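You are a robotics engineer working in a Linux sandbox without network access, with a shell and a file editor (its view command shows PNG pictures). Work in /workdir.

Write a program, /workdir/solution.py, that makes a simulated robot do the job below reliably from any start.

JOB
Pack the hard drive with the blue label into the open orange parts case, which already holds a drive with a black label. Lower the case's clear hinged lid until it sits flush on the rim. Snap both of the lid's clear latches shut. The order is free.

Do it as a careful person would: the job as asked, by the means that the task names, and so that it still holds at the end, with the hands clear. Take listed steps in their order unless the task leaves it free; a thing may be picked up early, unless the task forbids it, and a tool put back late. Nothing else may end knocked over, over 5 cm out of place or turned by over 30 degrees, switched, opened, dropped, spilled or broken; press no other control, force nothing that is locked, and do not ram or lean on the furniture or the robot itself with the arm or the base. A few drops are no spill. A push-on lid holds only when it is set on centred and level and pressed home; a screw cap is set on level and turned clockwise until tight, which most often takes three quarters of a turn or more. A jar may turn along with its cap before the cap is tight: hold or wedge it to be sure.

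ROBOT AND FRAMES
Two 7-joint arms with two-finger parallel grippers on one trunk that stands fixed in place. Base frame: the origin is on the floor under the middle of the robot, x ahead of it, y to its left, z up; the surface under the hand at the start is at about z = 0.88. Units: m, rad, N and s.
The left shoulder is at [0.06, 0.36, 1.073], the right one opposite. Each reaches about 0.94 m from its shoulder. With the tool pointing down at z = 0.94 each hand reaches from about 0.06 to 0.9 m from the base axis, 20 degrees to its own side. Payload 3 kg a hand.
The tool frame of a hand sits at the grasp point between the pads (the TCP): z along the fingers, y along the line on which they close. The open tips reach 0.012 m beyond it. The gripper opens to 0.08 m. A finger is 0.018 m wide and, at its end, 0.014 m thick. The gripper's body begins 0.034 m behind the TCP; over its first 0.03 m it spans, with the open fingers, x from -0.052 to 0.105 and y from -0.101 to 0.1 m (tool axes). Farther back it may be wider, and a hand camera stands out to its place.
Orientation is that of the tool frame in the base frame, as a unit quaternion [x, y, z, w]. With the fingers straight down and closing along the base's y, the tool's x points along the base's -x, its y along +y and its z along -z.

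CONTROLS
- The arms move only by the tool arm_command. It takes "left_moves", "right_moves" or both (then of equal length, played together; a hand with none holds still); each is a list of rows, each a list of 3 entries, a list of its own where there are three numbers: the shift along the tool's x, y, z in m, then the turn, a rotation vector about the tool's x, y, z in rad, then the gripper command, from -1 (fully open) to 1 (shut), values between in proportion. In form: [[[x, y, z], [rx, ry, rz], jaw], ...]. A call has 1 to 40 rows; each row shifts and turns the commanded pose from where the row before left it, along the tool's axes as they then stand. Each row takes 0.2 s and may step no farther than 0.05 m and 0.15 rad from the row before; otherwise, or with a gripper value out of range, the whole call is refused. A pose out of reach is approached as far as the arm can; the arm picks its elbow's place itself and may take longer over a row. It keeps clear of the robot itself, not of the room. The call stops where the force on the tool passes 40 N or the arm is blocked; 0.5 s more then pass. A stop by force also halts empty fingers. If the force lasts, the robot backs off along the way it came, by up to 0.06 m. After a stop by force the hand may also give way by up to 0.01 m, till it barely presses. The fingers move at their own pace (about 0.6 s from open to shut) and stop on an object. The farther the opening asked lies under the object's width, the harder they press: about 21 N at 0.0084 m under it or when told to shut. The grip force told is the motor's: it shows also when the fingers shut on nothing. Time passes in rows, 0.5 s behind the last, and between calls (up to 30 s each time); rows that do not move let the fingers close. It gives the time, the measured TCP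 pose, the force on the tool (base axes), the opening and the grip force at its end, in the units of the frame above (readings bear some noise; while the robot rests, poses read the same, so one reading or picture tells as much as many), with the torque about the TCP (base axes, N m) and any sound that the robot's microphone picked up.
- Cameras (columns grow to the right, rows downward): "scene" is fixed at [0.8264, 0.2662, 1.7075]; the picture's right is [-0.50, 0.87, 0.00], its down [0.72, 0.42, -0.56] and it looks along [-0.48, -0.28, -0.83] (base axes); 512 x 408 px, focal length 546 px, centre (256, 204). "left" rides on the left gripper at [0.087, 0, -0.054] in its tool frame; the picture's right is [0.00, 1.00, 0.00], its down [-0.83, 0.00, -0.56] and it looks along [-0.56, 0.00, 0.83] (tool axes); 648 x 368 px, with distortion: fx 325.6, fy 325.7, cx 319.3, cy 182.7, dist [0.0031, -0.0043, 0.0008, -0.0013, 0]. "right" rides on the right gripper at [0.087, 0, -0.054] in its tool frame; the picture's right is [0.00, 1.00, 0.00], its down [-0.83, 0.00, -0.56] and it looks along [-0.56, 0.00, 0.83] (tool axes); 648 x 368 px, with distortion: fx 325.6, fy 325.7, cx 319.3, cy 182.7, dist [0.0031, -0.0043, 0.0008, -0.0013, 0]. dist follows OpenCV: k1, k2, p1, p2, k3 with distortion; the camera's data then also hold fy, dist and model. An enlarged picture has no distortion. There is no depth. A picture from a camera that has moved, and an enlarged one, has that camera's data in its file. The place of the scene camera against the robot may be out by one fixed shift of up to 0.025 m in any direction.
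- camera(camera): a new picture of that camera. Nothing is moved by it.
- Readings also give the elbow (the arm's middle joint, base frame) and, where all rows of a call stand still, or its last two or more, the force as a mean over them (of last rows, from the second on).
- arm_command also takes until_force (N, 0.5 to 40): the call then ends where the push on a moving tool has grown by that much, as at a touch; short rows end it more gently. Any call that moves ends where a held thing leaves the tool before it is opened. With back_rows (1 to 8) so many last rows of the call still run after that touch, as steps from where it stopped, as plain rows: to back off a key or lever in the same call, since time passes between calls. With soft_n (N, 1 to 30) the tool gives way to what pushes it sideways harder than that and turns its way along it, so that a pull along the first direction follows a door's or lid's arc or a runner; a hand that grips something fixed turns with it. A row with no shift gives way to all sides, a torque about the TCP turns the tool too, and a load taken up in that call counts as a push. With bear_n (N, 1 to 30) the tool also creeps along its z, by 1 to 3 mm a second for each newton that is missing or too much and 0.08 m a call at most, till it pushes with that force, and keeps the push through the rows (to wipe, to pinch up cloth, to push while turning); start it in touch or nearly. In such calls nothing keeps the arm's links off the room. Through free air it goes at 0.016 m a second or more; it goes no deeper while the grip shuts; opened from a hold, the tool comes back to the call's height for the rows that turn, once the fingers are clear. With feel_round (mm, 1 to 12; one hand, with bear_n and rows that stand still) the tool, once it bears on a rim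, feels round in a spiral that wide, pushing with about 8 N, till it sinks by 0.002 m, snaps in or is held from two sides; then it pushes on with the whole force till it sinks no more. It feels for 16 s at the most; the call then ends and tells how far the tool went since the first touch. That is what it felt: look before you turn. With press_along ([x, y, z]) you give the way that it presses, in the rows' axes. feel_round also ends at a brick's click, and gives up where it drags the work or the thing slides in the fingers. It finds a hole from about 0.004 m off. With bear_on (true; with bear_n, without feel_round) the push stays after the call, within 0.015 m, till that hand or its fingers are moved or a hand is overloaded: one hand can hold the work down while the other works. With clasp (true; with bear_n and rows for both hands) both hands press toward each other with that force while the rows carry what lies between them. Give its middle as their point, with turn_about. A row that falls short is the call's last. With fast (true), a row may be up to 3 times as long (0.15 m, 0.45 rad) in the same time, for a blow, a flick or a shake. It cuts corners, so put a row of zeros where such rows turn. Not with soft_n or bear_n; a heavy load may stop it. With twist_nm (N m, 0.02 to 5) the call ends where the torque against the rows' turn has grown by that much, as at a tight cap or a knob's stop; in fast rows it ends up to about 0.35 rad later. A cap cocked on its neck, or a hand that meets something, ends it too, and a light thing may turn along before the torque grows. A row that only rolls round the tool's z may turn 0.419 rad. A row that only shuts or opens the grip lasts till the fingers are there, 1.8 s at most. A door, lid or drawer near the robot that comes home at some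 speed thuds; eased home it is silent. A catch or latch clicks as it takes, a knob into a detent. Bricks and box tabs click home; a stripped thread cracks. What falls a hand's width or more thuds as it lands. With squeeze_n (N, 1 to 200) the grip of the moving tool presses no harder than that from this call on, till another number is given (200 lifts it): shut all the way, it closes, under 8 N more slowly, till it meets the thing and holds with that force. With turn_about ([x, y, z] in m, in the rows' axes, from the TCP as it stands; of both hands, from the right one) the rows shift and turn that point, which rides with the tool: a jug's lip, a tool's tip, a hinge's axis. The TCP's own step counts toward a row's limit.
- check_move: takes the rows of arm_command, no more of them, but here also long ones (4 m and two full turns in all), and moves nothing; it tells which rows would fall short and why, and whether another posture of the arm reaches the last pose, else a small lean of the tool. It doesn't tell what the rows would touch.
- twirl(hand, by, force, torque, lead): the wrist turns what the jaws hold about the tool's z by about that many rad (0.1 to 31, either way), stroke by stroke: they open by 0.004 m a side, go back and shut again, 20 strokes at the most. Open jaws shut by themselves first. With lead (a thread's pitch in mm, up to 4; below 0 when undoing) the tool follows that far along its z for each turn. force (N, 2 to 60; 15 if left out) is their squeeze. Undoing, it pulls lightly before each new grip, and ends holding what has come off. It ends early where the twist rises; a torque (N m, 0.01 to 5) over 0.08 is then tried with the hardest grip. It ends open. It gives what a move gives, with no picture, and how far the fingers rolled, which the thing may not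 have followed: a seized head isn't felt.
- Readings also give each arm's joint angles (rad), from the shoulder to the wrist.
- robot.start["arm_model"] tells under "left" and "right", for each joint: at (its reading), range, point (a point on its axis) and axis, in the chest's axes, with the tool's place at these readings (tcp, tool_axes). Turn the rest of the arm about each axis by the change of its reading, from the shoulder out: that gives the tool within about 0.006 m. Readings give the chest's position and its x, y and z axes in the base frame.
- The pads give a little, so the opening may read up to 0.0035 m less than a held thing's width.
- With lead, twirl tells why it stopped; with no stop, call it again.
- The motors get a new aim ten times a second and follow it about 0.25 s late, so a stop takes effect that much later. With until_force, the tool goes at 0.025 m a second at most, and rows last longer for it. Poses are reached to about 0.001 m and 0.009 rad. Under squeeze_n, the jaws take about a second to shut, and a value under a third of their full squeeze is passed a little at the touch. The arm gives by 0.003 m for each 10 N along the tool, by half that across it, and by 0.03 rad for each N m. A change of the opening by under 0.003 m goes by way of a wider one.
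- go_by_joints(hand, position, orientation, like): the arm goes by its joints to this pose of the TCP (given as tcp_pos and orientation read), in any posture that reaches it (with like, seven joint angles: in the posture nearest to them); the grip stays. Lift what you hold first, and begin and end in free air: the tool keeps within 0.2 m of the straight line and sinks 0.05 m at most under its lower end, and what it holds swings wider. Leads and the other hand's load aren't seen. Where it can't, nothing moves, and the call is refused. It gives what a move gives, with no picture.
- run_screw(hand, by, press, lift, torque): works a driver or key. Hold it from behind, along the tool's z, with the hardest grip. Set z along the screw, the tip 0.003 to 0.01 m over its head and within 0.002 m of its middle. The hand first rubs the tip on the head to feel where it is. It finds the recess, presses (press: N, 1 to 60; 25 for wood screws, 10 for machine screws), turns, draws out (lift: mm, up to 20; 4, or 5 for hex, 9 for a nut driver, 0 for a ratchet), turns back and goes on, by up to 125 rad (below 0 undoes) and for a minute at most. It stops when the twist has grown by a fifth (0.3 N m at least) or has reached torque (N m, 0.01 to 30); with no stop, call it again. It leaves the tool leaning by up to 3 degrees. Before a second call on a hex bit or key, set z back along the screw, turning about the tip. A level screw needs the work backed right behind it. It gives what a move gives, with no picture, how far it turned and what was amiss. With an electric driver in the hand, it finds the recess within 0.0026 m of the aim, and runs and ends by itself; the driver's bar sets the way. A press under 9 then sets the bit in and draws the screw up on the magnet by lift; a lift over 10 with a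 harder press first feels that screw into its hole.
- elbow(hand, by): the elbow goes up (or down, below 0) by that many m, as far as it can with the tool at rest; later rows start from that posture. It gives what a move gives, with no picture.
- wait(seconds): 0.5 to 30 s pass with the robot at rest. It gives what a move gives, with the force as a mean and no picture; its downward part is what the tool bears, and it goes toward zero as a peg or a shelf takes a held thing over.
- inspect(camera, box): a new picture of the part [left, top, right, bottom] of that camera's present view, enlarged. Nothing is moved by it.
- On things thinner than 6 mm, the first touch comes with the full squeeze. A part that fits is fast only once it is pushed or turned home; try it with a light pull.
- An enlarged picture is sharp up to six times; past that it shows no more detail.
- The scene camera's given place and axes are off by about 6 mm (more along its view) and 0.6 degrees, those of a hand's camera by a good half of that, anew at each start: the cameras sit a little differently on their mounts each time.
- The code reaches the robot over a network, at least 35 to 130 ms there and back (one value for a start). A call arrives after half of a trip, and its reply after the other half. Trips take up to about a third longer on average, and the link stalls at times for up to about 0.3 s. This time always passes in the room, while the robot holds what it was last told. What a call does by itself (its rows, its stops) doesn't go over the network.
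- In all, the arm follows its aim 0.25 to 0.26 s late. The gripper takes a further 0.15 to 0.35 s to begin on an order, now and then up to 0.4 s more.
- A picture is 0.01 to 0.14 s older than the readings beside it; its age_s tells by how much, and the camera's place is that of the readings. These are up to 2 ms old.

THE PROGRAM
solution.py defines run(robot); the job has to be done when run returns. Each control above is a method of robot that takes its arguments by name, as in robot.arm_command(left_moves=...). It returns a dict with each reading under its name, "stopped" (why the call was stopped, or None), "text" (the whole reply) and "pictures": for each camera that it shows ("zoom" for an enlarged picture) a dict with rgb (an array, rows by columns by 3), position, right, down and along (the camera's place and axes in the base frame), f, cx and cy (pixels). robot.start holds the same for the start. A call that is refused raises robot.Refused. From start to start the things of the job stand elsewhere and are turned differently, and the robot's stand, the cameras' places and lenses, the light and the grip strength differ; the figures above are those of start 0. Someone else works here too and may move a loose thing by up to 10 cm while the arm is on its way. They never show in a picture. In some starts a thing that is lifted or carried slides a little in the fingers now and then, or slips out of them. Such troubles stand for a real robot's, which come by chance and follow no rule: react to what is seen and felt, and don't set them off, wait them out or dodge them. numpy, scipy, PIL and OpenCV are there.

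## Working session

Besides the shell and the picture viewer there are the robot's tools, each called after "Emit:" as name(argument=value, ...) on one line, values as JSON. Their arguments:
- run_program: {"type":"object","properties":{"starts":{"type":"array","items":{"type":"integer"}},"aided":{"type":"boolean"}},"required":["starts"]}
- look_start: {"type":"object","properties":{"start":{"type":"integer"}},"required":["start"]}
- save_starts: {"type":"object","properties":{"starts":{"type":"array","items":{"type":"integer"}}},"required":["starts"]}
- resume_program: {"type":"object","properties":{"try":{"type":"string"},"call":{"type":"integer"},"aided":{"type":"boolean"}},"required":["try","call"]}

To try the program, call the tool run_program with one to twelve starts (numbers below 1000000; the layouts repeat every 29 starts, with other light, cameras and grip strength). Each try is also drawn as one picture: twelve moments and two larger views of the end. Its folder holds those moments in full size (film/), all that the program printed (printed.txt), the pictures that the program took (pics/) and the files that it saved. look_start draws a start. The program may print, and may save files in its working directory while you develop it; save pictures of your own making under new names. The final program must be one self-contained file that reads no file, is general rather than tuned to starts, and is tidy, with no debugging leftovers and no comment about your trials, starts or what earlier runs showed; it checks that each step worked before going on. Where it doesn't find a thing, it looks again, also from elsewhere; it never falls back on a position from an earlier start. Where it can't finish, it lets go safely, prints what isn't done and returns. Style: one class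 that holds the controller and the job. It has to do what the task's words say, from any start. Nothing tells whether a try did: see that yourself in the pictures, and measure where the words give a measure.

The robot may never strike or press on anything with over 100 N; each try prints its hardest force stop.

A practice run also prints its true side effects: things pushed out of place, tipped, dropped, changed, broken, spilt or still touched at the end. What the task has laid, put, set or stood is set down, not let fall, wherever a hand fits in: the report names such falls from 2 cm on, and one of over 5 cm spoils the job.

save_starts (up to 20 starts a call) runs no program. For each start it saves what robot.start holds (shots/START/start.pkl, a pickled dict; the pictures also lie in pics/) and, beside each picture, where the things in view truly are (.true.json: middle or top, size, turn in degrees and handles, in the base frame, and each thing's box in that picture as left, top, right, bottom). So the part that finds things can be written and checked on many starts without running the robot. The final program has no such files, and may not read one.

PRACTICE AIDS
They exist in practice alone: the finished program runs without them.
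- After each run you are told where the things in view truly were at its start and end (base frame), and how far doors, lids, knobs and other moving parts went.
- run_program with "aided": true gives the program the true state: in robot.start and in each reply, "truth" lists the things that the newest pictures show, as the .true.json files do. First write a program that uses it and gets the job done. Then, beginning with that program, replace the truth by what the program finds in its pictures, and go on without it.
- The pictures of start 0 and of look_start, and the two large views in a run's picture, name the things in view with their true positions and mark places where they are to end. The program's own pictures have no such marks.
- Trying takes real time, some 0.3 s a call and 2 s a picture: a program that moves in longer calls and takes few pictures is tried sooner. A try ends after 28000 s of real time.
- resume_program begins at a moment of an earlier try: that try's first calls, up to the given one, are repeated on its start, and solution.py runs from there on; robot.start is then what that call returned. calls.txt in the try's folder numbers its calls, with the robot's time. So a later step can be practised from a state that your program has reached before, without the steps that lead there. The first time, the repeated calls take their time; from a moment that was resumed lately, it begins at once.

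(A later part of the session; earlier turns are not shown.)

Emit:
run_program(starts=[131,140,143,126], aided=false)

```text
start 131: the program ran to its end; ended at 228 s after 187 calls; force stops 0; side effects: none; picture: runs/047_start131/film.png
truly, at the start (base frame, m): hard drive middle [0.456, -0.17, 0.885], turned -113.0 degrees; orange parts case top [0.564, 0.26, 0.883], turned -94.0 degrees; parts case lid middle [0.626, 0.256, 0.988], turned to 92.0 degrees (shut 0.0, open 92.0); left case latch middle [0.631, 0.316, 1.064], turned to 80.0 degrees (shut 0.0, open 80.0); right case latch middle [0.623, 0.194, 1.064], turned to 80.0 degrees (shut 0.0, open 80.0); erase button middle [0.761, 0.076, 0.977], slid to -0.0 (shut 0.0, open 0.003); flex offcut middle [0.639, 0.03, 0.888], turned 44.0 degrees; steel bracket middle [0.695, 0.039, 0.884], turned 111.0 degrees; lithium cell middle [0.635, -0.18, 0.889], turned -90.0 degrees; plastic offcut middle [0.577, 0.601, 0.922], turned -145.0 degrees; precision screwdriver middle [0.48, 0.521, 0.891], turned -93.0 degrees; test button middle [0.751, -0.116, 0.909], slid to -0.0 (shut 0.0, open 0.003); precision screwdriver middle [0.481, 0.547, 0.891], turned -93.0 degrees; lithium cell middle [0.669, -0.18, 0.889], turned -90.0 degrees; board fragment middle [0.618, 0.557, 0.896], turned 131.0 degrees; hard drive middle [0.566, 0.296, 0.889], turned -94.0 degrees
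truly, at the end (base frame, m): parts case lid middle [0.568, 0.26, 0.932], turned to -0.0 degrees (shut 0.0, open 92.0); left case latch middle [0.508, 0.322, 0.917], turned to -0.0 degrees (shut 0.0, open 80.0); right case latch middle [0.503, 0.2, 0.917], turned to 0.1 degrees (shut 0.0, open 80.0); parts case middle [0.565, 0.26, 0.903], turned -92.0 degrees; disk eraser switch middle [0.757, 0.206, 0.974], turned to -22.0 degrees (shut -22.0, open 22.0); board fragment middle [0.65, 0.25, 0.884], turned -90.0 degrees; monitor socket middle [0.72, 0.285, 0.886], turned -23.0 degrees; disk eraser drawer middle [0.811, 0.14, 0.909], slid to 0.0 (shut 0.0, open 0.125); flex offcut middle [0.639, 0.03, 0.888], turned 44.0 degrees; choke coil middle [0.686, 0.517, 0.883], turned 98.0 degrees; board fragment middle [0.618, 0.557, 0.896], turned 131.0 degrees; sensor strip board middle [0.774, 0.46, 0.889], turned 132.0 degrees; display module middle [0.747, 0.531, 0.92], turned -114.0 degrees; steel bracket middle [0.695, 0.039, 0.884], turned 111.0 degrees; studded fin block middle [0.742, 0.513, 0.898], turned -90.0 degrees; plastic gear middle [0.667, 0.555, 0.892], turned -91.0 degrees
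truly, parts that move: parts case lid turns from 0 (shut) to 92 (open) degrees: 92 at the start, -0 to 92 on the way, -0 at the end; left case latch turns from 0 (shut) to 80 (open) degrees: 80 at the start, -0 to 80 on the way, -0 at the end; right case latch turns from 0 (shut) to 80 (open) degrees: 80 at the start, 0.1 to 80 on the way, 0.1 at the end; erase button slides from 0 (shut) to 3 (open) mm: -0 at the start, -0 to -0 on the way, -0 at the end; test button slides from 0 (shut) to 3 (open) mm: -0 at the start, -0 to -0 on the way, -0 at the end; laptop lid turns from 0 (shut) to 120 (open) degrees: -0 at the start, -0 to -0 on the way, -0 at the end; disk eraser switch turns from -22 (shut) to 22 (open) degrees: -22 at the start, -22 to -22 on the way, -22 at the end; disk eraser drawer slides from 0 (shut) to 125 (open) mm: 0 at the start, 0 to 0 on the way, 0 at the end
The drive is packed, the lid is flush and both latches are shut.

start 140: the program ran to its end; ended at 165 s after 137 calls; force stops 0; side effects: none; picture: runs/047_start140/film.png
truly, at the start (base frame, m): hard drive middle [0.46, -0.122, 0.885], turned -82.0 degrees; orange parts case top [0.474, 0.075, 0.883], turned -96.0 degrees; parts case lid middle [0.535, 0.068, 0.988], turned to 92.0 degrees (shut 0.0, open 92.0); left case latch middle [0.543, 0.128, 1.064], turned to 80.0 degrees (shut 0.0, open 80.0); right case latch middle [0.53, 0.007, 1.064], turned to 80.0 degrees (shut 0.0, open 80.0); disk eraser switch middle [0.707, 0.206, 0.974], turned to -22.0 degrees (shut -22.0, open 22.0); board fragment middle [0.6, 0.25, 0.884], turned -90.0 degrees; erase button middle [0.711, 0.076, 0.977], slid to -0.0 (shut 0.0, open 0.003); hard drive middle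 [0.478, 0.111, 0.889], turned -96.0 degrees; lithium cell middle [0.585, -0.18, 0.889], turned -90.0 degrees; monitor socket middle [0.67, 0.285, 0.886], turned -23.0 degrees; parts case middle [0.472, 0.075, 0.903], turned -96.0 degrees; lithium cell middle [0.619, -0.18, 0.889], turned -90.0 degrees; test button middle [0.701, -0.116, 0.909], slid to -0.0 (shut 0.0, open 0.003); lithium cell middle [0.653, -0.18, 0.889], turned -90.0 degrees; flex offcut middle [0.589, 0.03, 0.888], turned 44.0 degrees
truly, at the end (base frame, m): hard drive middle [0.481, 0.094, 0.898], turned 173.0 degrees; orange parts case top [0.479, 0.075, 0.883], turned -97.0 degrees; parts case lid middle [0.479, 0.075, 0.932], turned to -0.0 degrees (shut 0.0, open 92.0); left case latch middle [0.424, 0.142, 0.917], turned to -0.0 degrees (shut 0.0, open 80.0); right case latch middle [0.41, 0.021, 0.917], turned to -0.0 degrees (shut 0.0, open 80.0); parts case middle [0.476, 0.075, 0.903], turned -97.0 degrees; hard drive middle [0.483, 0.111, 0.889], turned -97.0 degrees; flex offcut middle [0.589, 0.03, 0.888], turned 44.0 degrees; erase button middle [0.711, 0.076, 0.977], slid to -0.0 (shut 0.0, open 0.003); screwdriver tray middle [0.432, 0.559, 0.9], turned -93.0 degrees; precision screwdriver middle [0.431, 0.547, 0.891], turned -93.0 degrees; steel bracket middle [0.645, 0.039, 0.884], turned 111.0 degrees; precision screwdriver middle [0.433, 0.573, 0.891], turned -93.0 degrees; precision screwdriver middle [0.43, 0.521, 0.891], turned -93.0 degrees; disk eraser switch middle [0.707, 0.206, 0.974], turned to -22.0 degrees (shut -22.0, open 22.0); plastic offcut middle [0.527, 0.601, 0.922], turned -145.0 degrees
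truly, parts that move: parts case lid turns from 0 (shut) to 92 (open) degrees: 92 at the start, -0 to 92 on the way, -0 at the end; left case latch turns from 0 (shut) to 80 (open) degrees: 80 at the start, -0 to 80 on the way, -0 at the end; right case latch turns from 0 (shut) to 80 (open) degrees: 80 at the start, -0 to 80 on the way, -0 at the end; disk eraser switch turns from -22 (shut) to 22 (open) degrees: -22 at the start, -22 to -22 on the way, -22 at the end; erase button slides from 0 (shut) to 3 (open) mm: -0 at the start, -0 to -0 on the way, -0 at the end; test button slides from 0 (shut) to 3 (open) mm: -0 at the start, -0 to -0 on the way, -0 at the end; disk eraser drawer slides from 0 (shut) to 125 (open) mm: 0 at the start, 0 to 0 on the way, 0 at the end; cell tester spring contact slides from 0 (shut) to 11 (open) mm: -0 at the start, -0 to -0 on the way, -0 at the end
The drive is packed, the lid is flush and both latches are shut.

start 143: the program ran to its end; ended at 168 s after 134 calls; force stops 0; side effects: none; picture: runs/047_start143/film.png
truly, at the start (base frame, m): hard drive middle [0.392, -0.3, 0.885], turned 126.0 degrees; orange parts case top [0.439, -0.019, 0.883], turned 25.0 degrees; parts case lid middle [0.413, 0.037, 0.988], turned to 92.0 degrees (shut 0.0, open 92.0); left case latch middle [0.358, 0.013, 1.064], turned to 80.0 degrees (shut 0.0, open 80.0); right case latch middle [0.469, 0.064, 1.064], turned to 80.0 degrees (shut 0.0, open 80.0); disk eraser switch middle [0.707, 0.156, 0.974], turned to -22.0 degrees (shut -22.0, open 22.0); erase button middle [0.711, 0.026, 0.977], slid to -0.0 (shut 0.0, open 0.003); parts case middle [0.44, -0.021, 0.903], turned 25.0 degrees; board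 fragment middle [0.6, 0.2, 0.884], turned -90.0 degrees; lithium cell middle [0.585, -0.23, 0.889], turned -90.0 degrees; lithium cell middle [0.619, -0.23, 0.889], turned -90.0 degrees; hard drive middle [0.406, -0.034, 0.889], turned 25.0 degrees; lithium cell middle [0.653, -0.23, 0.889], turned -90.0 degrees; flex offcut middle [0.589, -0.02, 0.888], turned 44.0 degrees; monitor socket middle [0.67, 0.235, 0.886], turned -23.0 degrees; test button middle [0.701, -0.166, 0.909], slid to -0.0 (shut 0.0, open 0.003)
truly, at the end (base frame, m): parts case lid middle [0.438, -0.015, 0.932], turned to -0.0 degrees (shut 0.0, open 92.0); left case latch middle [0.409, -0.097, 0.917], turned to -0.0 degrees (shut 0.0, open 80.0); right case latch middle [0.52, -0.047, 0.917], turned to -0.0 degrees (shut 0.0, open 80.0); parts case middle [0.439, -0.018, 0.903], turned 24.0 degrees; hard drive middle [0.405, -0.031, 0.889], turned 24.0 degrees; screwdriver tray middle [0.432, 0.509, 0.9], turned -93.0 degrees; flex offcut middle [0.589, -0.02, 0.888], turned 44.0 degrees; precision screwdriver middle [0.433, 0.523, 0.891], turned -93.0 degrees; precision screwdriver middle [0.431, 0.497, 0.891], turned -93.0 degrees; precision screwdriver middle [0.43, 0.471, 0.891], turned -93.0 degrees; erase button middle [0.711, 0.026, 0.977], slid to -0.0 (shut 0.0, open 0.003); steel bracket middle [0.645, -0.011, 0.884], turned 111.0 degrees; plastic offcut middle [0.527, 0.551, 0.922], turned -145.0 degrees; lithium cell middle [0.585, -0.23, 0.889], turned -90.0 degrees; disk eraser switch middle [0.707, 0.156, 0.974], turned to -22.0 degrees (shut -22.0, open 22.0); lithium cell middle [0.619, -0.23, 0.889], turned -90.0 degrees
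truly, parts that move: parts case lid turns from 0 (shut) to 92 (open) degrees: 92 at the start, -0 to 92 on the way, -0 at the end; left case latch turns from 0 (shut) to 80 (open) degrees: 80 at the start, -0 to 80 on the way, -0 at the end; right case latch turns from 0 (shut) to 80 (open) degrees: 80 at the start, -0 to 80 on the way, -0 at the end; disk eraser switch turns from -22 (shut) to 22 (open) degrees: -22 at the start, -22 to -22 on the way, -22 at the end; erase button slides from 0 (shut) to 3 (open) mm: -0 at the start, -0 to -0 on the way, -0 at the end; test button slides from 0 (shut) to 3 (open) mm: -0 at the start, -0 to -0 on the way, -0 at the end; preheater dial turns from 0 (shut) to 120 (open) degrees: 0 at the start, 0 to 0 on the way, 0 at the end; cell tester spring contact slides from 0 (shut) to 11 (open) mm: -0 at the start, -0 to -0 on the way, -0 at the end
The drive is packed, the lid is flush and both latches are shut.

start 126: the program ran to its end; ended at 150 s after 123 calls; force stops 0; side effects: none; picture: runs/047_start126/film.png
truly, at the start (base frame, m): hard drive middle [0.55, -0.361, 0.885], turned -172.0 degrees; orange parts case top [0.471, 0.068, 0.883], turned -79.0 degrees; parts case lid middle [0.531, 0.08, 0.988], turned to 92.0 degrees (shut 0.0, open 92.0); left case latch middle [0.521, 0.139, 1.064], turned to 80.0 degrees (shut 0.0, open 80.0); right case latch middle [0.545, 0.019, 1.064], turned to 80.0 degrees (shut 0.0, open 80.0); lithium cell middle [0.685, -0.23, 0.889], turned -90.0 degrees; lithium cell middle [0.719, -0.23, 0.889], turned -90.0 degrees; lithium cell middle [0.753, -0.23, 0.889], turned -90.0 degrees; router board middle [0.71, -0.36, 0.887], turned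 -90.0 degrees; test button middle [0.801, -0.166, 0.909], slid to -0.0 (shut 0.0, open 0.003); flex offcut middle [0.689, -0.02, 0.888], turned 44.0 degrees; preheater dial middle [0.794, -0.376, 0.91], turned to 0.0 degrees (shut 0.0, open 120.0); choke coil middle [0.7, -0.435, 0.883], turned 86.0 degrees; erase button middle [0.811, 0.026, 0.977], slid to -0.0 (shut 0.0, open 0.003); steel bracket middle [0.745, -0.011, 0.884], turned 111.0 degrees; cell tester spring contact middle [0.88, -0.087, 0.944], slid to -0.0 (shut 0.0, open 0.011)
truly, at the end (base frame, m): orange parts case top [0.474, 0.068, 0.883], turned -80.0 degrees; parts case lid middle [0.474, 0.068, 0.932], turned to -0.0 degrees (shut 0.0, open 92.0); left case latch middle [0.402, 0.116, 0.917], turned to -0.0 degrees (shut 0.0, open 80.0); right case latch middle [0.424, -0.004, 0.917], turned to 0.1 degrees (shut 0.0, open 80.0); parts case middle [0.472, 0.068, 0.903], turned -80.0 degrees; hard drive middle [0.468, 0.103, 0.889], turned -80.0 degrees; antenna lead middle [0.443, 0.614, 0.87]; antenna lead middle [0.463, 0.608, 0.868]; flex offcut middle [0.689, -0.02, 0.888], turned 44.0 degrees; laptop lid middle [0.432, 0.793, 0.912], turned to -0.0 degrees (shut 0.0, open 120.0); screwdriver tray middle [0.532, 0.509, 0.9], turned -93.0 degrees; erase button middle [0.811, 0.026, 0.977], slid to -0.0 (shut 0.0, open 0.003); laptop middle [0.434, 0.793, 0.894], turned -86.0 degrees; board fragment middle [0.7, 0.2, 0.884], turned -90.0 degrees; steel bracket middle [0.745, -0.011, 0.884], turned 111.0 degrees; disk eraser switch middle [0.807, 0.156, 0.974], turned to -22.0 degrees (shut -22.0, open 22.0)
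truly, parts that move: parts case lid turns from 0 (shut) to 92 (open) degrees: 92 at the start, -0 to 92 on the way, -0 at the end; left case latch turns from 0 (shut) to 80 (open) degrees: 80 at the start, -0 to 80 on the way, -0 at the end; right case latch turns from 0 (shut) to 80 (open) degrees: 80 at the start, 0.1 to 80 on the way, 0.1 at the end; test button slides from 0 (shut) to 3 (open) mm: -0 at the start, -0 to -0 on the way, -0 at the end; preheater dial turns from 0 (shut) to 120 (open) degrees: 0 at the start, 0 to 0 on the way, 0 at the end; erase button slides from 0 (shut) to 3 (open) mm: -0 at the start, -0 to -0 on the way, -0 at the end; cell tester spring contact slides from 0 (shut) to 11 (open) mm: -0 at the start, -0 to -0 on the way, -0 at the end; laptop lid turns from 0 (shut) to 120 (open) degrees: -0 at the start, -0 to -0 on the way, -0 at the end
The drive is packed, the lid is flush and both latches are shut.
```

```bash
cd /workdir && cat dev/p1.py dev/p2.py > solution.py; for d in runs/047_*; do echo == $d; grep -E "room False|^ *pull|DROP|< close_in False|< hover False|< find_drive|< carry|thud|END|Error" $d/log.txt | sed 's/q \[[^]]*\]//; s/^ *//' | cut -c1-110; done
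```

```text
== runs/047_start126
DROP at [ 0.33  -0.016  0.029]
< find_drive None  drive [0.537 -0.318 -0.0000 -171 t0]
< carry True 
< find_drive None  drive [0.466 0.088 0.0134 -169 t0]
END 150.2 cpu 3.8 pics 20
== runs/047_start131
< close_in False  drive [0.455 -0.170 -0.0000 -113 t0]
< find_drive None  drive [0.515 -0.151 -0.0000 -116 t0]
DROP at [ 0.149 -0.018  0.057]
< find_drive None  drive [0.536 0.111 -0.0000 -4 t0]
pull (array([0.526, 0.094, 0.885]), array([-0.  , -0.07,  0.  ]))
< find_drive None  drive [0.534 0.052 -0.0001 1 t0]
< carry True 
< find_drive None  drive [0.565 0.278 0.0135 -4 t0]
X arm_command 188.7 stopped in row 23 (left hand): the force on the tool changed by as much as was asked; the 
END 227.5 cpu 8.9 pics 28
== runs/047_start140
< close_in False  drive [0.461 -0.122 -0.0005 -82 t0]
< find_drive None  drive [0.398 -0.088 -0.0001 -87 t0]
DROP at [ 0.149 -0.067  0.058]
< find_drive None  drive [0.402 -0.088 -0.0001 -86 t0]
< carry True 
< find_drive None  drive [0.478 0.094 0.0134 173 t0]
END 165.0 cpu 5.1 pics 25
== runs/047_start143
< close_in False  drive [0.393 -0.300 -0.0000 126 t0]
< find_drive None  drive [0.370 -0.356 -0.0000 122 t0]
DROP at [-0.102 -0.105  0.058]
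< find_drive None  drive [0.395 -0.167 -0.0000 116 t0]
< carry True 
< find_drive None  drive [0.422 -0.026 0.0135 115 t0]
END 167.8 cpu 4.4 pics 25
```

```bash
cd /workdir && cat dev/p1.py dev/p2.py | diff - solution.py && wc -l solution.py && cat solution.py | head -520
```

```text
1094 solution.py
"""Packs the blue-labelled drive into the parts case, lowers the lid and snaps its latches.

Poses are 4 x 4 matrices. The frames of the case and of the drive lie in the middle of their
undersides, x along their length; the case's y points from the latches to the hinge.
"""
from contextlib import suppress
from itertools import chain, product
from types import SimpleNamespace

import cv2
import numpy as np
from scipy.linalg import block_diag
from scipy.spatial.transform import Rotation

HANDS = ("left", "right")
UP = np.array([0.0, 0.0, 1.0])
BENCH_Z = 0.88
CRUISE_Z = BENCH_Z + 0.24  # the fingertips clear the open lid
PARK = np.array([0.24, 0.56, CRUISE_Z])  # the left hand's; the right one's is opposite
SURVEY = (("right", (0.52, -0.03)), ("right", (0.5, -0.3)), ("left", (0.5, 0.2)))
SURVEY_DISTANCE, VIEW_DISTANCE = 0.52, 0.33
MAX_ROWS = 40

# The hand and the arm.
DOWNWARD = np.diag([-1.0, 1.0, -1.0])
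OPEN = 0.08
TIP = 0.012
FINGER = 0.014
CAMERA = np.array([0.087, 0.0, -0.054])
CAMERA_TILT = np.radians(34)
MOUNT_DOUBT = np.diag([0.003, 0.003, 0.007, 0.006, 0.006, 0.006])
UPPER_ARM, FOREARM, FOREARM_KINK = 0.327, 0.393, 0.21
WRIST_LENGTH, WRIST_OFFSET = 0.207, 0.088

# The drive and its grip.
DRIVE = np.array([0.100, 0.070, 0.0095])
LABEL_HALF = np.array([0.035, 0.026, 0.0])
LABEL_MIDDLE = np.array([0.006, 0.0, 0.009])
LEAN = np.radians(12)  # keeps the hand's body off the open lid
GRASP_Z = 0.014  # the TCP's height when the leaning fingertips touch down

# The case.
RIM_HALF = np.array([0.0984, 0.0543, 0.0])
RIM_Z = 0.0455
STACK_Z = 0.0135  # the top of the drive that is already in it
HINGE = np.array([0.0, 0.0585, 0.050])
LID_TOP_Z = 0.055
LID_OPEN = 92  # degrees
LATCH_X = 0.061
LATCH_PIVOT = np.array([0.0, -0.0605, 0.052])
LATCH_REACH = 0.143  # from the hinge to the tip of an open latch
LATCH_LEAN = np.radians(25)
FORK = 0.04  # the opening with which the fingers straddle the lid
CASE_BOXES = np.array([[(-0.105, -0.062, 0), (0.105, -0.054, 0.046)],
                       [(-0.105, -0.062, 0), (-0.096, 0.062, 0.046)],
                       [(0.096, -0.062, 0), (0.105, 0.062, 0.046)],
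                       [(-0.105, 0.055, 0), (0.105, 0.072, 0.168)],
                       [(-0.082, 0.055, 0), (0.082, 0.068, 0.194)]])

# How far a fit may shift and turn a thing in its own frame.
LEVEL = (0.02, 0.02, 0.001, 0.0, 0.0, 0.2)
ANYHOW = (0.02, 0.02, 0.02, 0.4, 0.4, 0.2)
IN_HAND = (0.005, 0.002, 0.006, 0.05, 0.15, 0.03)
AJAR = (0.002, 0.002, 0.004, 0.05, 0.0, 0.0)


# Geometry

def pose(position=(0, 0, 0), turn=(0, 0, 0)):
    frame = np.eye(4)
    frame[:3, :3] = Rotation.from_rotvec(turn).as_matrix()
    frame[:3, 3] = position
    return frame


def tool_pose(position, yaw, lean=0.0):
    """Fingers down. At yaw 0 the camera is on the robot's side; the hand leans to that side."""
    frame = pose(position, yaw * UP) @ pose(turn=(0, -lean, 0))
    frame[:3, :3] = frame[:3, :3] @ DOWNWARD
    return frame


def gaze(target, yaw, tilt, distance):
    """The tool pose from which the hand's camera sees the target a little above the fingers."""
    frame = tool_pose((0, 0, 0), yaw, tilt - CAMERA_TILT)
    sight = CAMERA_TILT - 0.08
    frame[:3, 3] = target - distance * frame[:3, :3] @ (-np.sin(sight), 0, np.cos(sight))
    return frame @ pose(-CAMERA)


def raised(frame, by):
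    return pose(UP * by) @ frame


def at_height(frame, z):
    return raised(frame, z - frame[2, 3])


def place(frame, points):
    return np.asarray(points) @ frame[:3, :3].T + frame[:3, 3]


def relative(frame, points):
    return (np.asarray(points) - frame[:3, 3]) @ frame[:3, :3]


def apart(one, other):
    return np.linalg.norm(one[:3, 3] - other[:3, 3])


def level_unit(vector):
    return vector * (1, 1, 0) / (np.linalg.norm(vector[:2]) + 1e-9)


def wrap(angle):
    return (angle + np.pi) % (2 * np.pi) - np.pi


def heading(frame):
    return np.arctan2(frame[1, 0], frame[0, 0])


def yaw_and_lean(tool):
    turn = Rotation.from_matrix(tool[:3, :3] @ DOWNWARD)
    _, _, z, w = turn.as_quat()
    yaw = wrap(2 * np.arctan2(z, w))
    return yaw, (Rotation.from_rotvec(-yaw * UP) * turn).as_rotvec()


def yaw_of(tool):
    return yaw_and_lean(tool)[0]


def upright(tool, z):
    return tool_pose((tool[0, 3], tool[1, 3], z), yaw_of(tool))


def line(start, goal, step=0.035, turn=None):
    """Tool poses, one a row, on the straight way to the goal, turning by that much in yaw."""
    (yaw, lean), (goal_yaw, goal_lean) = yaw_and_lean(start), yaw_and_lean(goal)
    turn = wrap(goal_yaw - yaw) if turn is None else turn
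    swing = abs(turn) + np.linalg.norm(goal_lean - lean)
    count = int(max(apart(start, goal) / step, swing / 0.14)) + 1
    return [pose(start[:3, 3] * (1 - t) + goal[:3, 3] * t, (yaw + t * turn) * UP)
            @ pose(turn=lean * (1 - t) + goal_lean * t) @ tool_pose((0, 0, 0), 0)
            for t in np.arange(1, count + 1) / count]


def block(low, high, pitch=0.012):
    """Points on the faces of a box."""
    axes = [np.linspace(a, b, int(np.ceil((b - a) / pitch)) + 1) for a, b in zip(low, high)]
    grid = np.stack(np.meshgrid(*axes), -1).reshape(-1, 3)
    return grid[(np.isclose(grid, low) | np.isclose(grid, high)).any(1)]


HAND_POINTS = np.vstack([
    block((-0.018, -0.101, -0.045), (0.018, 0.101, -0.032)),
    block((-0.032, -0.104, -0.107), (0.032, 0.104, -0.06), 0.02),
    block((-0.046, -0.06, -0.25), (0.07, 0.06, -0.107), 0.025),
    block((-0.052, -0.018, -0.08), (-0.025, 0.018, -0.043)),
    block((0.03, -0.014, -0.09), (0.107, 0.014, -0.046)),
    *[block((-0.01, 0.04, -0.032), (0.01, 0.065, -0.015)) * (1, side, 1) for side in (1, -1)],
    *[block((-0.009, 0.04, -0.015), (0.009, 0.054, TIP)) * (1, side, 1) for side in (1, -1)]])
DRIVE_POINTS = block(-DRIVE * (0.5, 0.5, 0), DRIVE * (0.5, 0.5, 1))


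def lift_needed(case, points, margin):
    """How far the points must rise to pass over the open case with that margin."""
    local = relative(case, points)[:, None]
    gap = np.maximum(CASE_BOXES[:, 0] - local, local - CASE_BOXES[:, 1])
    over = np.linalg.norm(np.maximum(gap[..., :2], 0), axis=2) < margin
    return np.max((CASE_BOXES[:, 1, 2] + margin - local[..., 2])[over], initial=0.0)


def over_opening(case, points, slack=0.0):
    return bool((np.abs(relative(case, points))[..., :2] < RIM_HALF[:2] + slack).all())


def is_clear(case, tools):
    """Whether the open hand keeps off the case and the bench in all these poses."""
    points = np.vstack([place(tool, HAND_POINTS) for tool in tools])
    return lift_needed(case, points, 0.003) == 0 and points[:, 2].min() > BENCH_Z - 0.004


def is_packed(case, drive):
    points = place(drive, DRIVE_POINTS)
    return over_opening(case, points, 0.004) and points[:, 2].max() < BENCH_Z + RIM_Z - 0.003


# The arms' reach

def facing(arm, point):
    return np.arctan2(point[1] - arm.shoulder[1], point[0] - arm.shoulder[0])


def winding(arm, tool):
    """About how far from the middle of its range the wrist is rolled in this pose."""
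    wrist = tool[:3, 3] - WRIST_LENGTH * tool[:3, 2]
    return wrap(arm.sense * (yaw_of(tool) - facing(arm, wrist)) - arm.mid_roll)


def turn_between(arm, start, goal, wound):
    """The turn in yaw that keeps the wrist within its range, when it starts out wound so far."""
    wound += wrap(winding(arm, start) - wound)
    turn = wrap(yaw_of(goal) - yaw_of(start))
    whole_turns = round((arm.sense * (winding(arm, goal) - wound) - turn) / (2 * np.pi))
    return turn + 2 * np.pi * whole_turns


def strain(arm, tools):
    """How near the poses take the arm to one of its limits; 1 is about at it."""
    worst = 0.0
    for tool in tools:
        fingers = tool[:3, 2]
        wrist = tool[:3, 3] - WRIST_LENGTH * fingers - arm.shoulder
        outward = wrist - (wrist @ fingers) * fingers
        wrist -= WRIST_OFFSET * outward / np.linalg.norm(outward)
        span, level = np.linalg.norm(wrist), np.linalg.norm(wrist[:2])
        cosine = (span ** 2 + FOREARM ** 2 - UPPER_ARM ** 2) / (2 * span * FOREARM)
        forearm = np.arctan2(wrist[2], level) - np.arccos(min(cosine, 1)) - FOREARM_KINK
        bend = forearm - np.arctan2(fingers[2], fingers[:2] @ wrist[:2] / level)
        stretched, folded = (span - 0.55) / 0.145, (0.33 - span) / 0.12
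        straight_wrist, wound_up = (0.8 - bend) / 1.1, (abs(winding(arm, tool)) - 1.9) / 0.8
        worst = max(worst, stretched, folded, straight_wrist, wound_up)
    return worst


# The hand's ways

def approach(drive, yaw):
    """Stops on the way down to the drive, from which its label shows. The last is the grasp."""
    flip = np.pi * (np.cos(heading(drive) - yaw) < 0)
    stops = [drive @ tool_pose(UP * z, flip, LEAN) for z in (0.11, 0.045, GRASP_Z)]
    return [tool_pose((*drive[:2, 3], CRUISE_Z), yaw_of(stops[0]), -0.15)] + stops


def over_case(case, x, y, z):
    """The tool pose that holds the drive across the case, its underside's middle at this place."""
    return case @ tool_pose((x, y, z + GRASP_Z), np.pi / 2, LEAN)


def carry_ways(case, grasp, held, goal, turn):
    """Ways from the grasp to the goal, round or over the open lid, each as low as it can be."""
    points = np.vstack([HAND_POINTS, place(held, DRIVE_POINTS)])
    end = at_height(goal, grasp[2, 3])
    nearest, farthest = min(grasp[0, 3], goal[0, 3]) - 0.03, max(grasp[0, 3], goal[0, 3] + 0.08)
    vias = [place(case, (radius * np.cos(angle), radius * np.sin(angle) - 0.02, 0))
            for radius in (0.11, 0.18, 0.25) for angle in np.arange(-5, 1) * np.pi / 5]
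    vias = [via for via in vias if nearest <= via[0] <= farthest] + [(grasp + end)[:3, 3] / 2]
    for via, (before, after) in product(vias, ((0.5, 0.5), (1, 1), (0, 1))):
        arrival, departure = (tool_pose((*via[:2], grasp[2, 3]), yaw_of(grasp) + share * turn, LEAN)
                              for share in (before, after))
        flat = ([grasp] + line(grasp, arrival, 0.025, before * turn)
                + line(arrival, departure, 0.025, (after - before) * turn)
                + line(departure, end, 0.025, (1 - after) * turn))
        lifts = np.array([lift_needed(case, place(tool, points), 0.012) for tool in flat])
        rows = np.arange(len(flat))
        ramps = 0.025 * np.maximum(abs(rows[:, None] - rows) - 1, 0)
        way = [raised(tool, max(lift, 0.03)) for tool, lift in zip(flat, (lifts - ramps).max(1))]
        yield line(grasp, way[0], 0.015) + way[1:] + line(way[-1], goal, 0.015)


def effort(arm, way):
    """Low, short ways that keep the arm well within its limits take the least."""
    return max(tool[2, 3] for tool in way) + 0.002 * len(way) + 0.4 * strain(arm, way) ** 6


def push_in(drive, seat):
    """A fingertip's start behind a drive on the rim, and the shift that pushes it off, downhill."""
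    middle = drive[:3, 3]
    way = level_unit(drive[:3, 2] if drive[2, 2] < 0.98 else seat - middle)
    start = middle - way * (((middle - place(drive, DRIVE_POINTS)) @ way).max() + 0.025)
    start[2] = BENCH_Z + RIM_Z + 0.004
    return start, way * (abs((seat - middle) @ way) + 0.02)


def pull_away(view, case, drive, home):
    """A fingertip's start on the drive, and a shift that takes it to where the bench is bare,
    off the case and toward home."""
    around = patch((-0.065, 0.065), (-0.065, 0.065), DRIVE[2], 27)

    def cost(shift):
        moved = pose(shift) @ drive
        return (5 * litter(view, drive, place(moved, around)) + apart(moved, home)
                - 3 * min(apart(moved, case), 0.25))

    xs = drive[0, 3], home[0, 3], case[0, 3]
    shifts = [pose(turn=angle * UP)[:3, 0] * 0.07 for angle in np.arange(12) * np.pi / 6]
    shifts = [shift for shift in shifts if min(xs) - 0.001 < xs[0] + shift[0] < max(xs[:2]) + 0.04]
    shift = min(shifts, key=cost)
    lead = drive[:3, 3] - place(case, HINGE) if apart(drive, case) < 0.2 else shift
    return place(drive, UP * DRIVE[2] / 2) + 0.02 * level_unit(lead), shift


def pokes(case, start, shift):
    """Poses of shut fingers at the start that can make the shift with the hand off the case."""
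    body = HAND_POINTS[HAND_POINTS[:, 2] < -0.03]
    for lean, yaw in product((0.0, 0.3), heading(case) + np.arange(8) * np.pi / 4):
        poke = tool_pose(start, yaw, lean) @ pose(-TIP * UP)
        way = [poke] + line(poke, pose(shift) @ poke, 0.01)
        if not any(lift_needed(case, place(tool, body), 0.003) for tool in way):
            yield poke


def leaning(case, point, side, lean, across=0.0, along=0.0):
    """The fingers close from front to back and lean in from the case's front; the spot on them
    that lies so far backward and so far along them from the TCP is at the point."""
    tilted = case @ pose(point, (lean, 0, 0)) @ pose((0, -across, along))
    return tilted @ tool_pose((0, 0, 0), side * np.pi)


def fork(case, degrees, x, side):
    """Parted fingers astride the lid: the back one pushes it until it tips, then the front one
    bears it by its latch."""
    lid = lid_at(np.eye(4), degrees)
    lean = np.radians(np.interp(degrees, (10, 30, 70, LID_OPEN), (35, 15, 15, 0)))
    push = leaning(case, place(lid, HINGE + (x, -0.107, 0.004)), side, lean, FORK / 2, TIP)
    bear = leaning(case, place(lid, HINGE + (x, -LATCH_REACH, -0.004)), side, lean, -FORK / 2)
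    share = np.interp(degrees, (22, 32), (1, 0))
    return share * bear + (1 - share) * push


def on_latch(case, x, side, inward, up):
    """Shut fingers whose back edge is so far in and up from the pivot of a latch."""
    return leaning(case, LATCH_PIVOT + (x, inward, up), side, LATCH_LEAN, FINGER, TIP)


# Vision

def outline(middle, half, corner, pitch=0.004):
    """Points on the straight parts of a level rectangle's sides, and their outward normals."""
    points, normals = [], []
    for normal in np.array([(1.0, 0, 0), (-1, 0, 0), (0, 1, 0), (0, -1, 0)]):
        along = np.cross(UP, normal)
        reach = abs(along @ half) - corner
        for t in np.linspace(-reach, reach, int(2 * reach / pitch) + 1):
            points.append(middle + normal * half + t * along)
            normals.append(normal)
    return np.array(points), np.array(normals)


def shape(edge, fill, *outlines):
    """An outline across which a view's edge image falls and its fill image goes from 1 to 0."""
    points, normals = (np.vstack(parts) for parts in zip(*outlines))
    return SimpleNamespace(edge=edge, fill=fill, points=points, normals=normals)


RIM = shape("warmth", "orange", outline(UP * RIM_Z, RIM_HALF, 0.018))
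LABEL = shape("coolness", "blue", outline(LABEL_MIDDLE, LABEL_HALF, 0.004, 0.003))
LID_PANELS = shape("darkness", "shade",
                   outline((-0.0415, 0, LID_TOP_Z), (0.0525, 0.042, 0), 0.009),
                   outline((0.0645, 0, LID_TOP_Z), (0.0245, 0.042, 0), 0.009))


def view_of(picture, mount):
    """A picture's camera, corrected by its mount's error, and the images in which things show."""
    frame = np.eye(4)
    frame[:3] = np.column_stack([picture[key] for key in ("right", "down", "along", "position")])
    lens = np.array([[picture["f"], 0, picture["cx"]],
                     [0, picture.get("fy", picture["f"]), picture["cy"]], [0, 0, 1]], float)
    rgb = cv2.GaussianBlur(np.asarray(picture["rgb"], np.float32), (0, 0), 0.7)
    red, green, blue = cv2.split(rgb)
    darkness = -np.log(green + 10)
    images = {"rgb": rgb, "warmth": (red - blue) / 255, "coolness": (blue - red) / 255,
              "darkness": darkness,
              "orange": np.clip(((red - green) / (red + 10) - 0.28) / 0.16, 0, 1),
              "blue": np.clip(((blue - red) / (blue + 10) - 0.18) / 0.16, 0, 1),
              "shade": np.clip(0.5 + 15 * (darkness - cv2.GaussianBlur(darkness, (0, 0), 5)), 0, 1)}
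    return SimpleNamespace(frame=frame @ mount, lens=lens, images=images,
                           dist=np.array(picture.get("dist", np.zeros(5)), float))


def project(view, points, correction=np.eye(4)):
    local = relative(view.frame @ correction, points)
    x, y = np.moveaxis(np.clip(local[..., :2] / np.maximum(local[..., 2:], 1e-3), -2, 2), -1, 0)
    k1, k2, p1, p2, k3 = view.dist
    square = x * x + y * y
    radial = 1 + square * (k1 + square * (k2 + square * k3))
    bent = np.stack([x * radial + 2 * p1 * x * y + p2 * (square + 2 * x * x),
                     y * radial + 2 * p2 * x * y + p1 * (square + 2 * y * y)], -1)
    return bent * np.diag(view.lens)[:2] + view.lens[:2, 2]


def sample(view, image, pixels):
    """An image's values at a list or grid of pixels; NaN outside the picture."""
    grid = np.array(pixels, np.float32, ndmin=3)
    values = cv2.remap(view.images[image], grid, None, cv2.INTER_LINEAR,
                       borderMode=cv2.BORDER_CONSTANT, borderValue=(np.nan,) * 3)
    return values if np.ndim(pixels) == 3 else values[0]


def colour(view, frame, points):
    return np.median(sample(view, "rgb", project(view, place(frame, points))), axis=0)


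def patch(xs, ys, z, count=9):
    grid = np.meshgrid(np.linspace(*xs, count), np.linspace(*ys, count), [z])
    return np.stack(grid, -1).reshape(-1, 3)


def behind_lid(view, case, points):
    """Which points of the case the open lid hides."""
    eye = relative(case, view.frame[:3, 3])
    hidden = (points[:, 1] > 0.05) & (eye[1] > 0.045)
    for y in (0.057, 0.072):
        share = (y - points[:, 1]) / (eye[1] - points[:, 1] + 1e-9)
        crossing = points + share[:, None] * (eye - points)
        hidden |= (share > 0) & (crossing[:, 2] < 0.196) & (abs(crossing[:, 0]) < 0.11)
    return hidden


def search(views, thing, middle, extent, yaws, pitch=0.003):
    """The best match of a level shape within the extent round the middle: (score, frame)."""
    xs, ys = (np.arange(c - e, c + e, pitch) for c, e in zip(middle, extent))
    grid = np.stack(np.meshgrid(xs, ys, [BENCH_Z + thing.points[0, 2]], indexing="ij"), -1)[:, :, 0]
    tops = np.array([sample(view, thing.fill, project(view, grid)) for view in views])
    top = (np.nansum(tops, 0) / np.maximum(np.isfinite(tops).sum(0), 1)).astype(np.float32)
    radius = int(np.linalg.norm(thing.points[:, :2], axis=1).max() / pitch) + 3
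    matches = []
    for yaw in yaws:
        kernel = np.zeros((2 * radius + 1,) * 2, np.float32)
        for side in (-1, 1):
            ring = place(pose(turn=yaw * UP), thing.points + 0.004 * side * thing.normals)
            cells = np.round(ring[:, :2] / pitch).astype(int) + radius
            np.add.at(kernel, tuple(cells.T), -side / len(ring))
        scores = cv2.filter2D(top, -1, kernel, borderType=cv2.BORDER_REPLICATE)
        row, column = np.unravel_index(scores.argmax(), scores.shape)
        matches.append((scores[row, column], xs[row], ys[column], yaw))
    score, x, y, yaw = max(matches)
    return score, pose((x, y, BENCH_Z), yaw * UP)


def trace(view, thing, frame, correction, reach):
    """Looks for the shape's edge within reach (m) of where each of its points should show."""
    pixels, ahead, outside = (project(view, place(frame, thing.points + 1e-3 * way), correction)
                              for way in (0, np.cross(UP, thing.normals), thing.normals))
    across = (ahead - pixels)[:, ::-1] * (1, -1)
    across *= np.sign((across * (outside - pixels)).sum(1, keepdims=True))
    across /= np.linalg.norm(across, axis=1, keepdims=True) + 1e-9
    scale = view.lens[0, 0] / max(apart(view.frame, frame), 0.05)
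    steps = np.arange(-reach * scale - 2.5, reach * scale + 2.5, 0.5)
    profile = sample(view, thing.edge, pixels[:, None] + steps[:, None] * across[:, None])
    fall = np.nan_to_num(profile[:, :-4] - profile[:, 4:])
    peak = np.clip(fall.argmax(1), 1, fall.shape[1] - 2)
    before, at, after = (fall[np.arange(len(peak)), peak + k] for k in (-1, 0, 1))
    refinement = np.clip((before - after) / np.minimum(before - 2 * at + after, -1e-6), -1, 1)
    found = pixels + (steps[peak + 2] + 0.25 * refinement)[:, None] * across
    inner, outer = (sample(view, thing.fill, found + side * across) for side in (-2.8, 2.8))
    visible = np.isfinite(sample(view, thing.edge, pixels))
    if thing is RIM:
        visible &= ~behind_lid(view, frame, thing.points)
    good = visible & (at > 0.04) & (inner > 0.5) & (outer < 0.5)
    return SimpleNamespace(view=view, points=thing.points[good], found=found[good],
                           across=across[good], visible=visible.sum(), noise=0.4 + 0.0004 * scale)


def fit(views, thing, frame, freedom, reach, doubt=np.zeros((6, 6))):
    """Fits a shape's pose, and the camera's mount as far as it is in doubt, to the views' edges.

    The result's shares tell for each view how much of the visible outline lies on an edge.
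    """
    basis = block_diag(np.diag(freedom), doubt, 0.5)
    values = np.zeros(13)

    def unpack(values):
        x = basis @ values
        return frame @ pose(x[:3], x[3:6]), pose(x[6:9], x[9:12]), x[12]

    def misfits(values):
        moved, correction, bleed = unpack(values)
        return [(((project(t.view, place(moved, t.points), correction) - t.found) * t.across).sum(1)
                 - bleed) / t.noise for t in traces]

    for span in (reach, reach / 2, 0.001, 0.001):
        traces = [trace(view, thing, *unpack(values)[:2], span) for view in views]
        errors = np.concatenate(misfits(values))
        slopes = np.column_stack([(np.concatenate(misfits(values + 1e-3 * unit)) - errors) / 1e-3
                                  for unit in np.eye(13)])
        for width in (1 + 500 * span, 1 + 150 * span, 1):
            weights = 0.25 / (1 + (errors / width) ** 2)
            information = slopes.T @ (slopes * weights[:, None]) + np.eye(13)
            change = np.linalg.solve(information, slopes.T @ (weights * errors) + values)
            values, errors = values - change, errors - slopes @ change
    moved, correction, _ = unpack(values)
    shares = [(abs(e) < 1.5).sum() / max(t.visible, len(thing.points) / 3)
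              for e, t in zip(misfits(values), traces)]
    covariance = (basis @ np.linalg.inv(information) @ basis.T)[6:12, 6:12]
    return SimpleNamespace(frame=moved, shares=np.array(shares), correction=correction,
                           doubt=np.linalg.cholesky(covariance + 1e-10 * np.eye(6)))


def lid_at(case, degrees):
    return case @ pose(HINGE, (-np.radians(degrees), 0, 0)) @ pose(-HINGE)


def lid_shows(views, case, degrees):
    """How well the lid's panels show where they would be with it that far open, from 0 to 1."""
    return fit(views, LID_PANELS, lid_at(case, degrees), AJAR, 0.005, MOUNT_DOUBT).shares.mean()


def stack_x(views, case):
    """Where along the case a second drive rests well on the one that is in it."""
    points = patch((-0.08, 0.08), (-0.02, 0.02), STACK_Z)
    orange = np.array([sample(view, "orange", project(view, place(case, points)))
                       for view in views])
    covered = 1 - np.nan_to_num(orange).max(0)
    return 0.5 * (covered @ points[:, 0]) / max(covered.sum(), 1)


def with_right_end(views, drive):
    """The label lies off the drive's middle: of the two drives that would carry it, the one whose
    nearer end shows as a sharp edge."""
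    strip = patch(DRIVE[0] / 2 + np.array([-0.003, 0.003]), (-0.022, 0.022), DRIVE[2])

    def sharpness(view, frame):
        colours = sample(view, "rgb", project(view, place(frame, strip))).reshape(9, 9, 3)
        profile = np.median(np.log(colours + 30), axis=0)
        return np.linalg.norm(profile[3:] - profile[:-3], axis=1).max()

    other = drive @ pose((2 * LABEL_MIDDLE[0], 0, 0), np.pi * UP)
```

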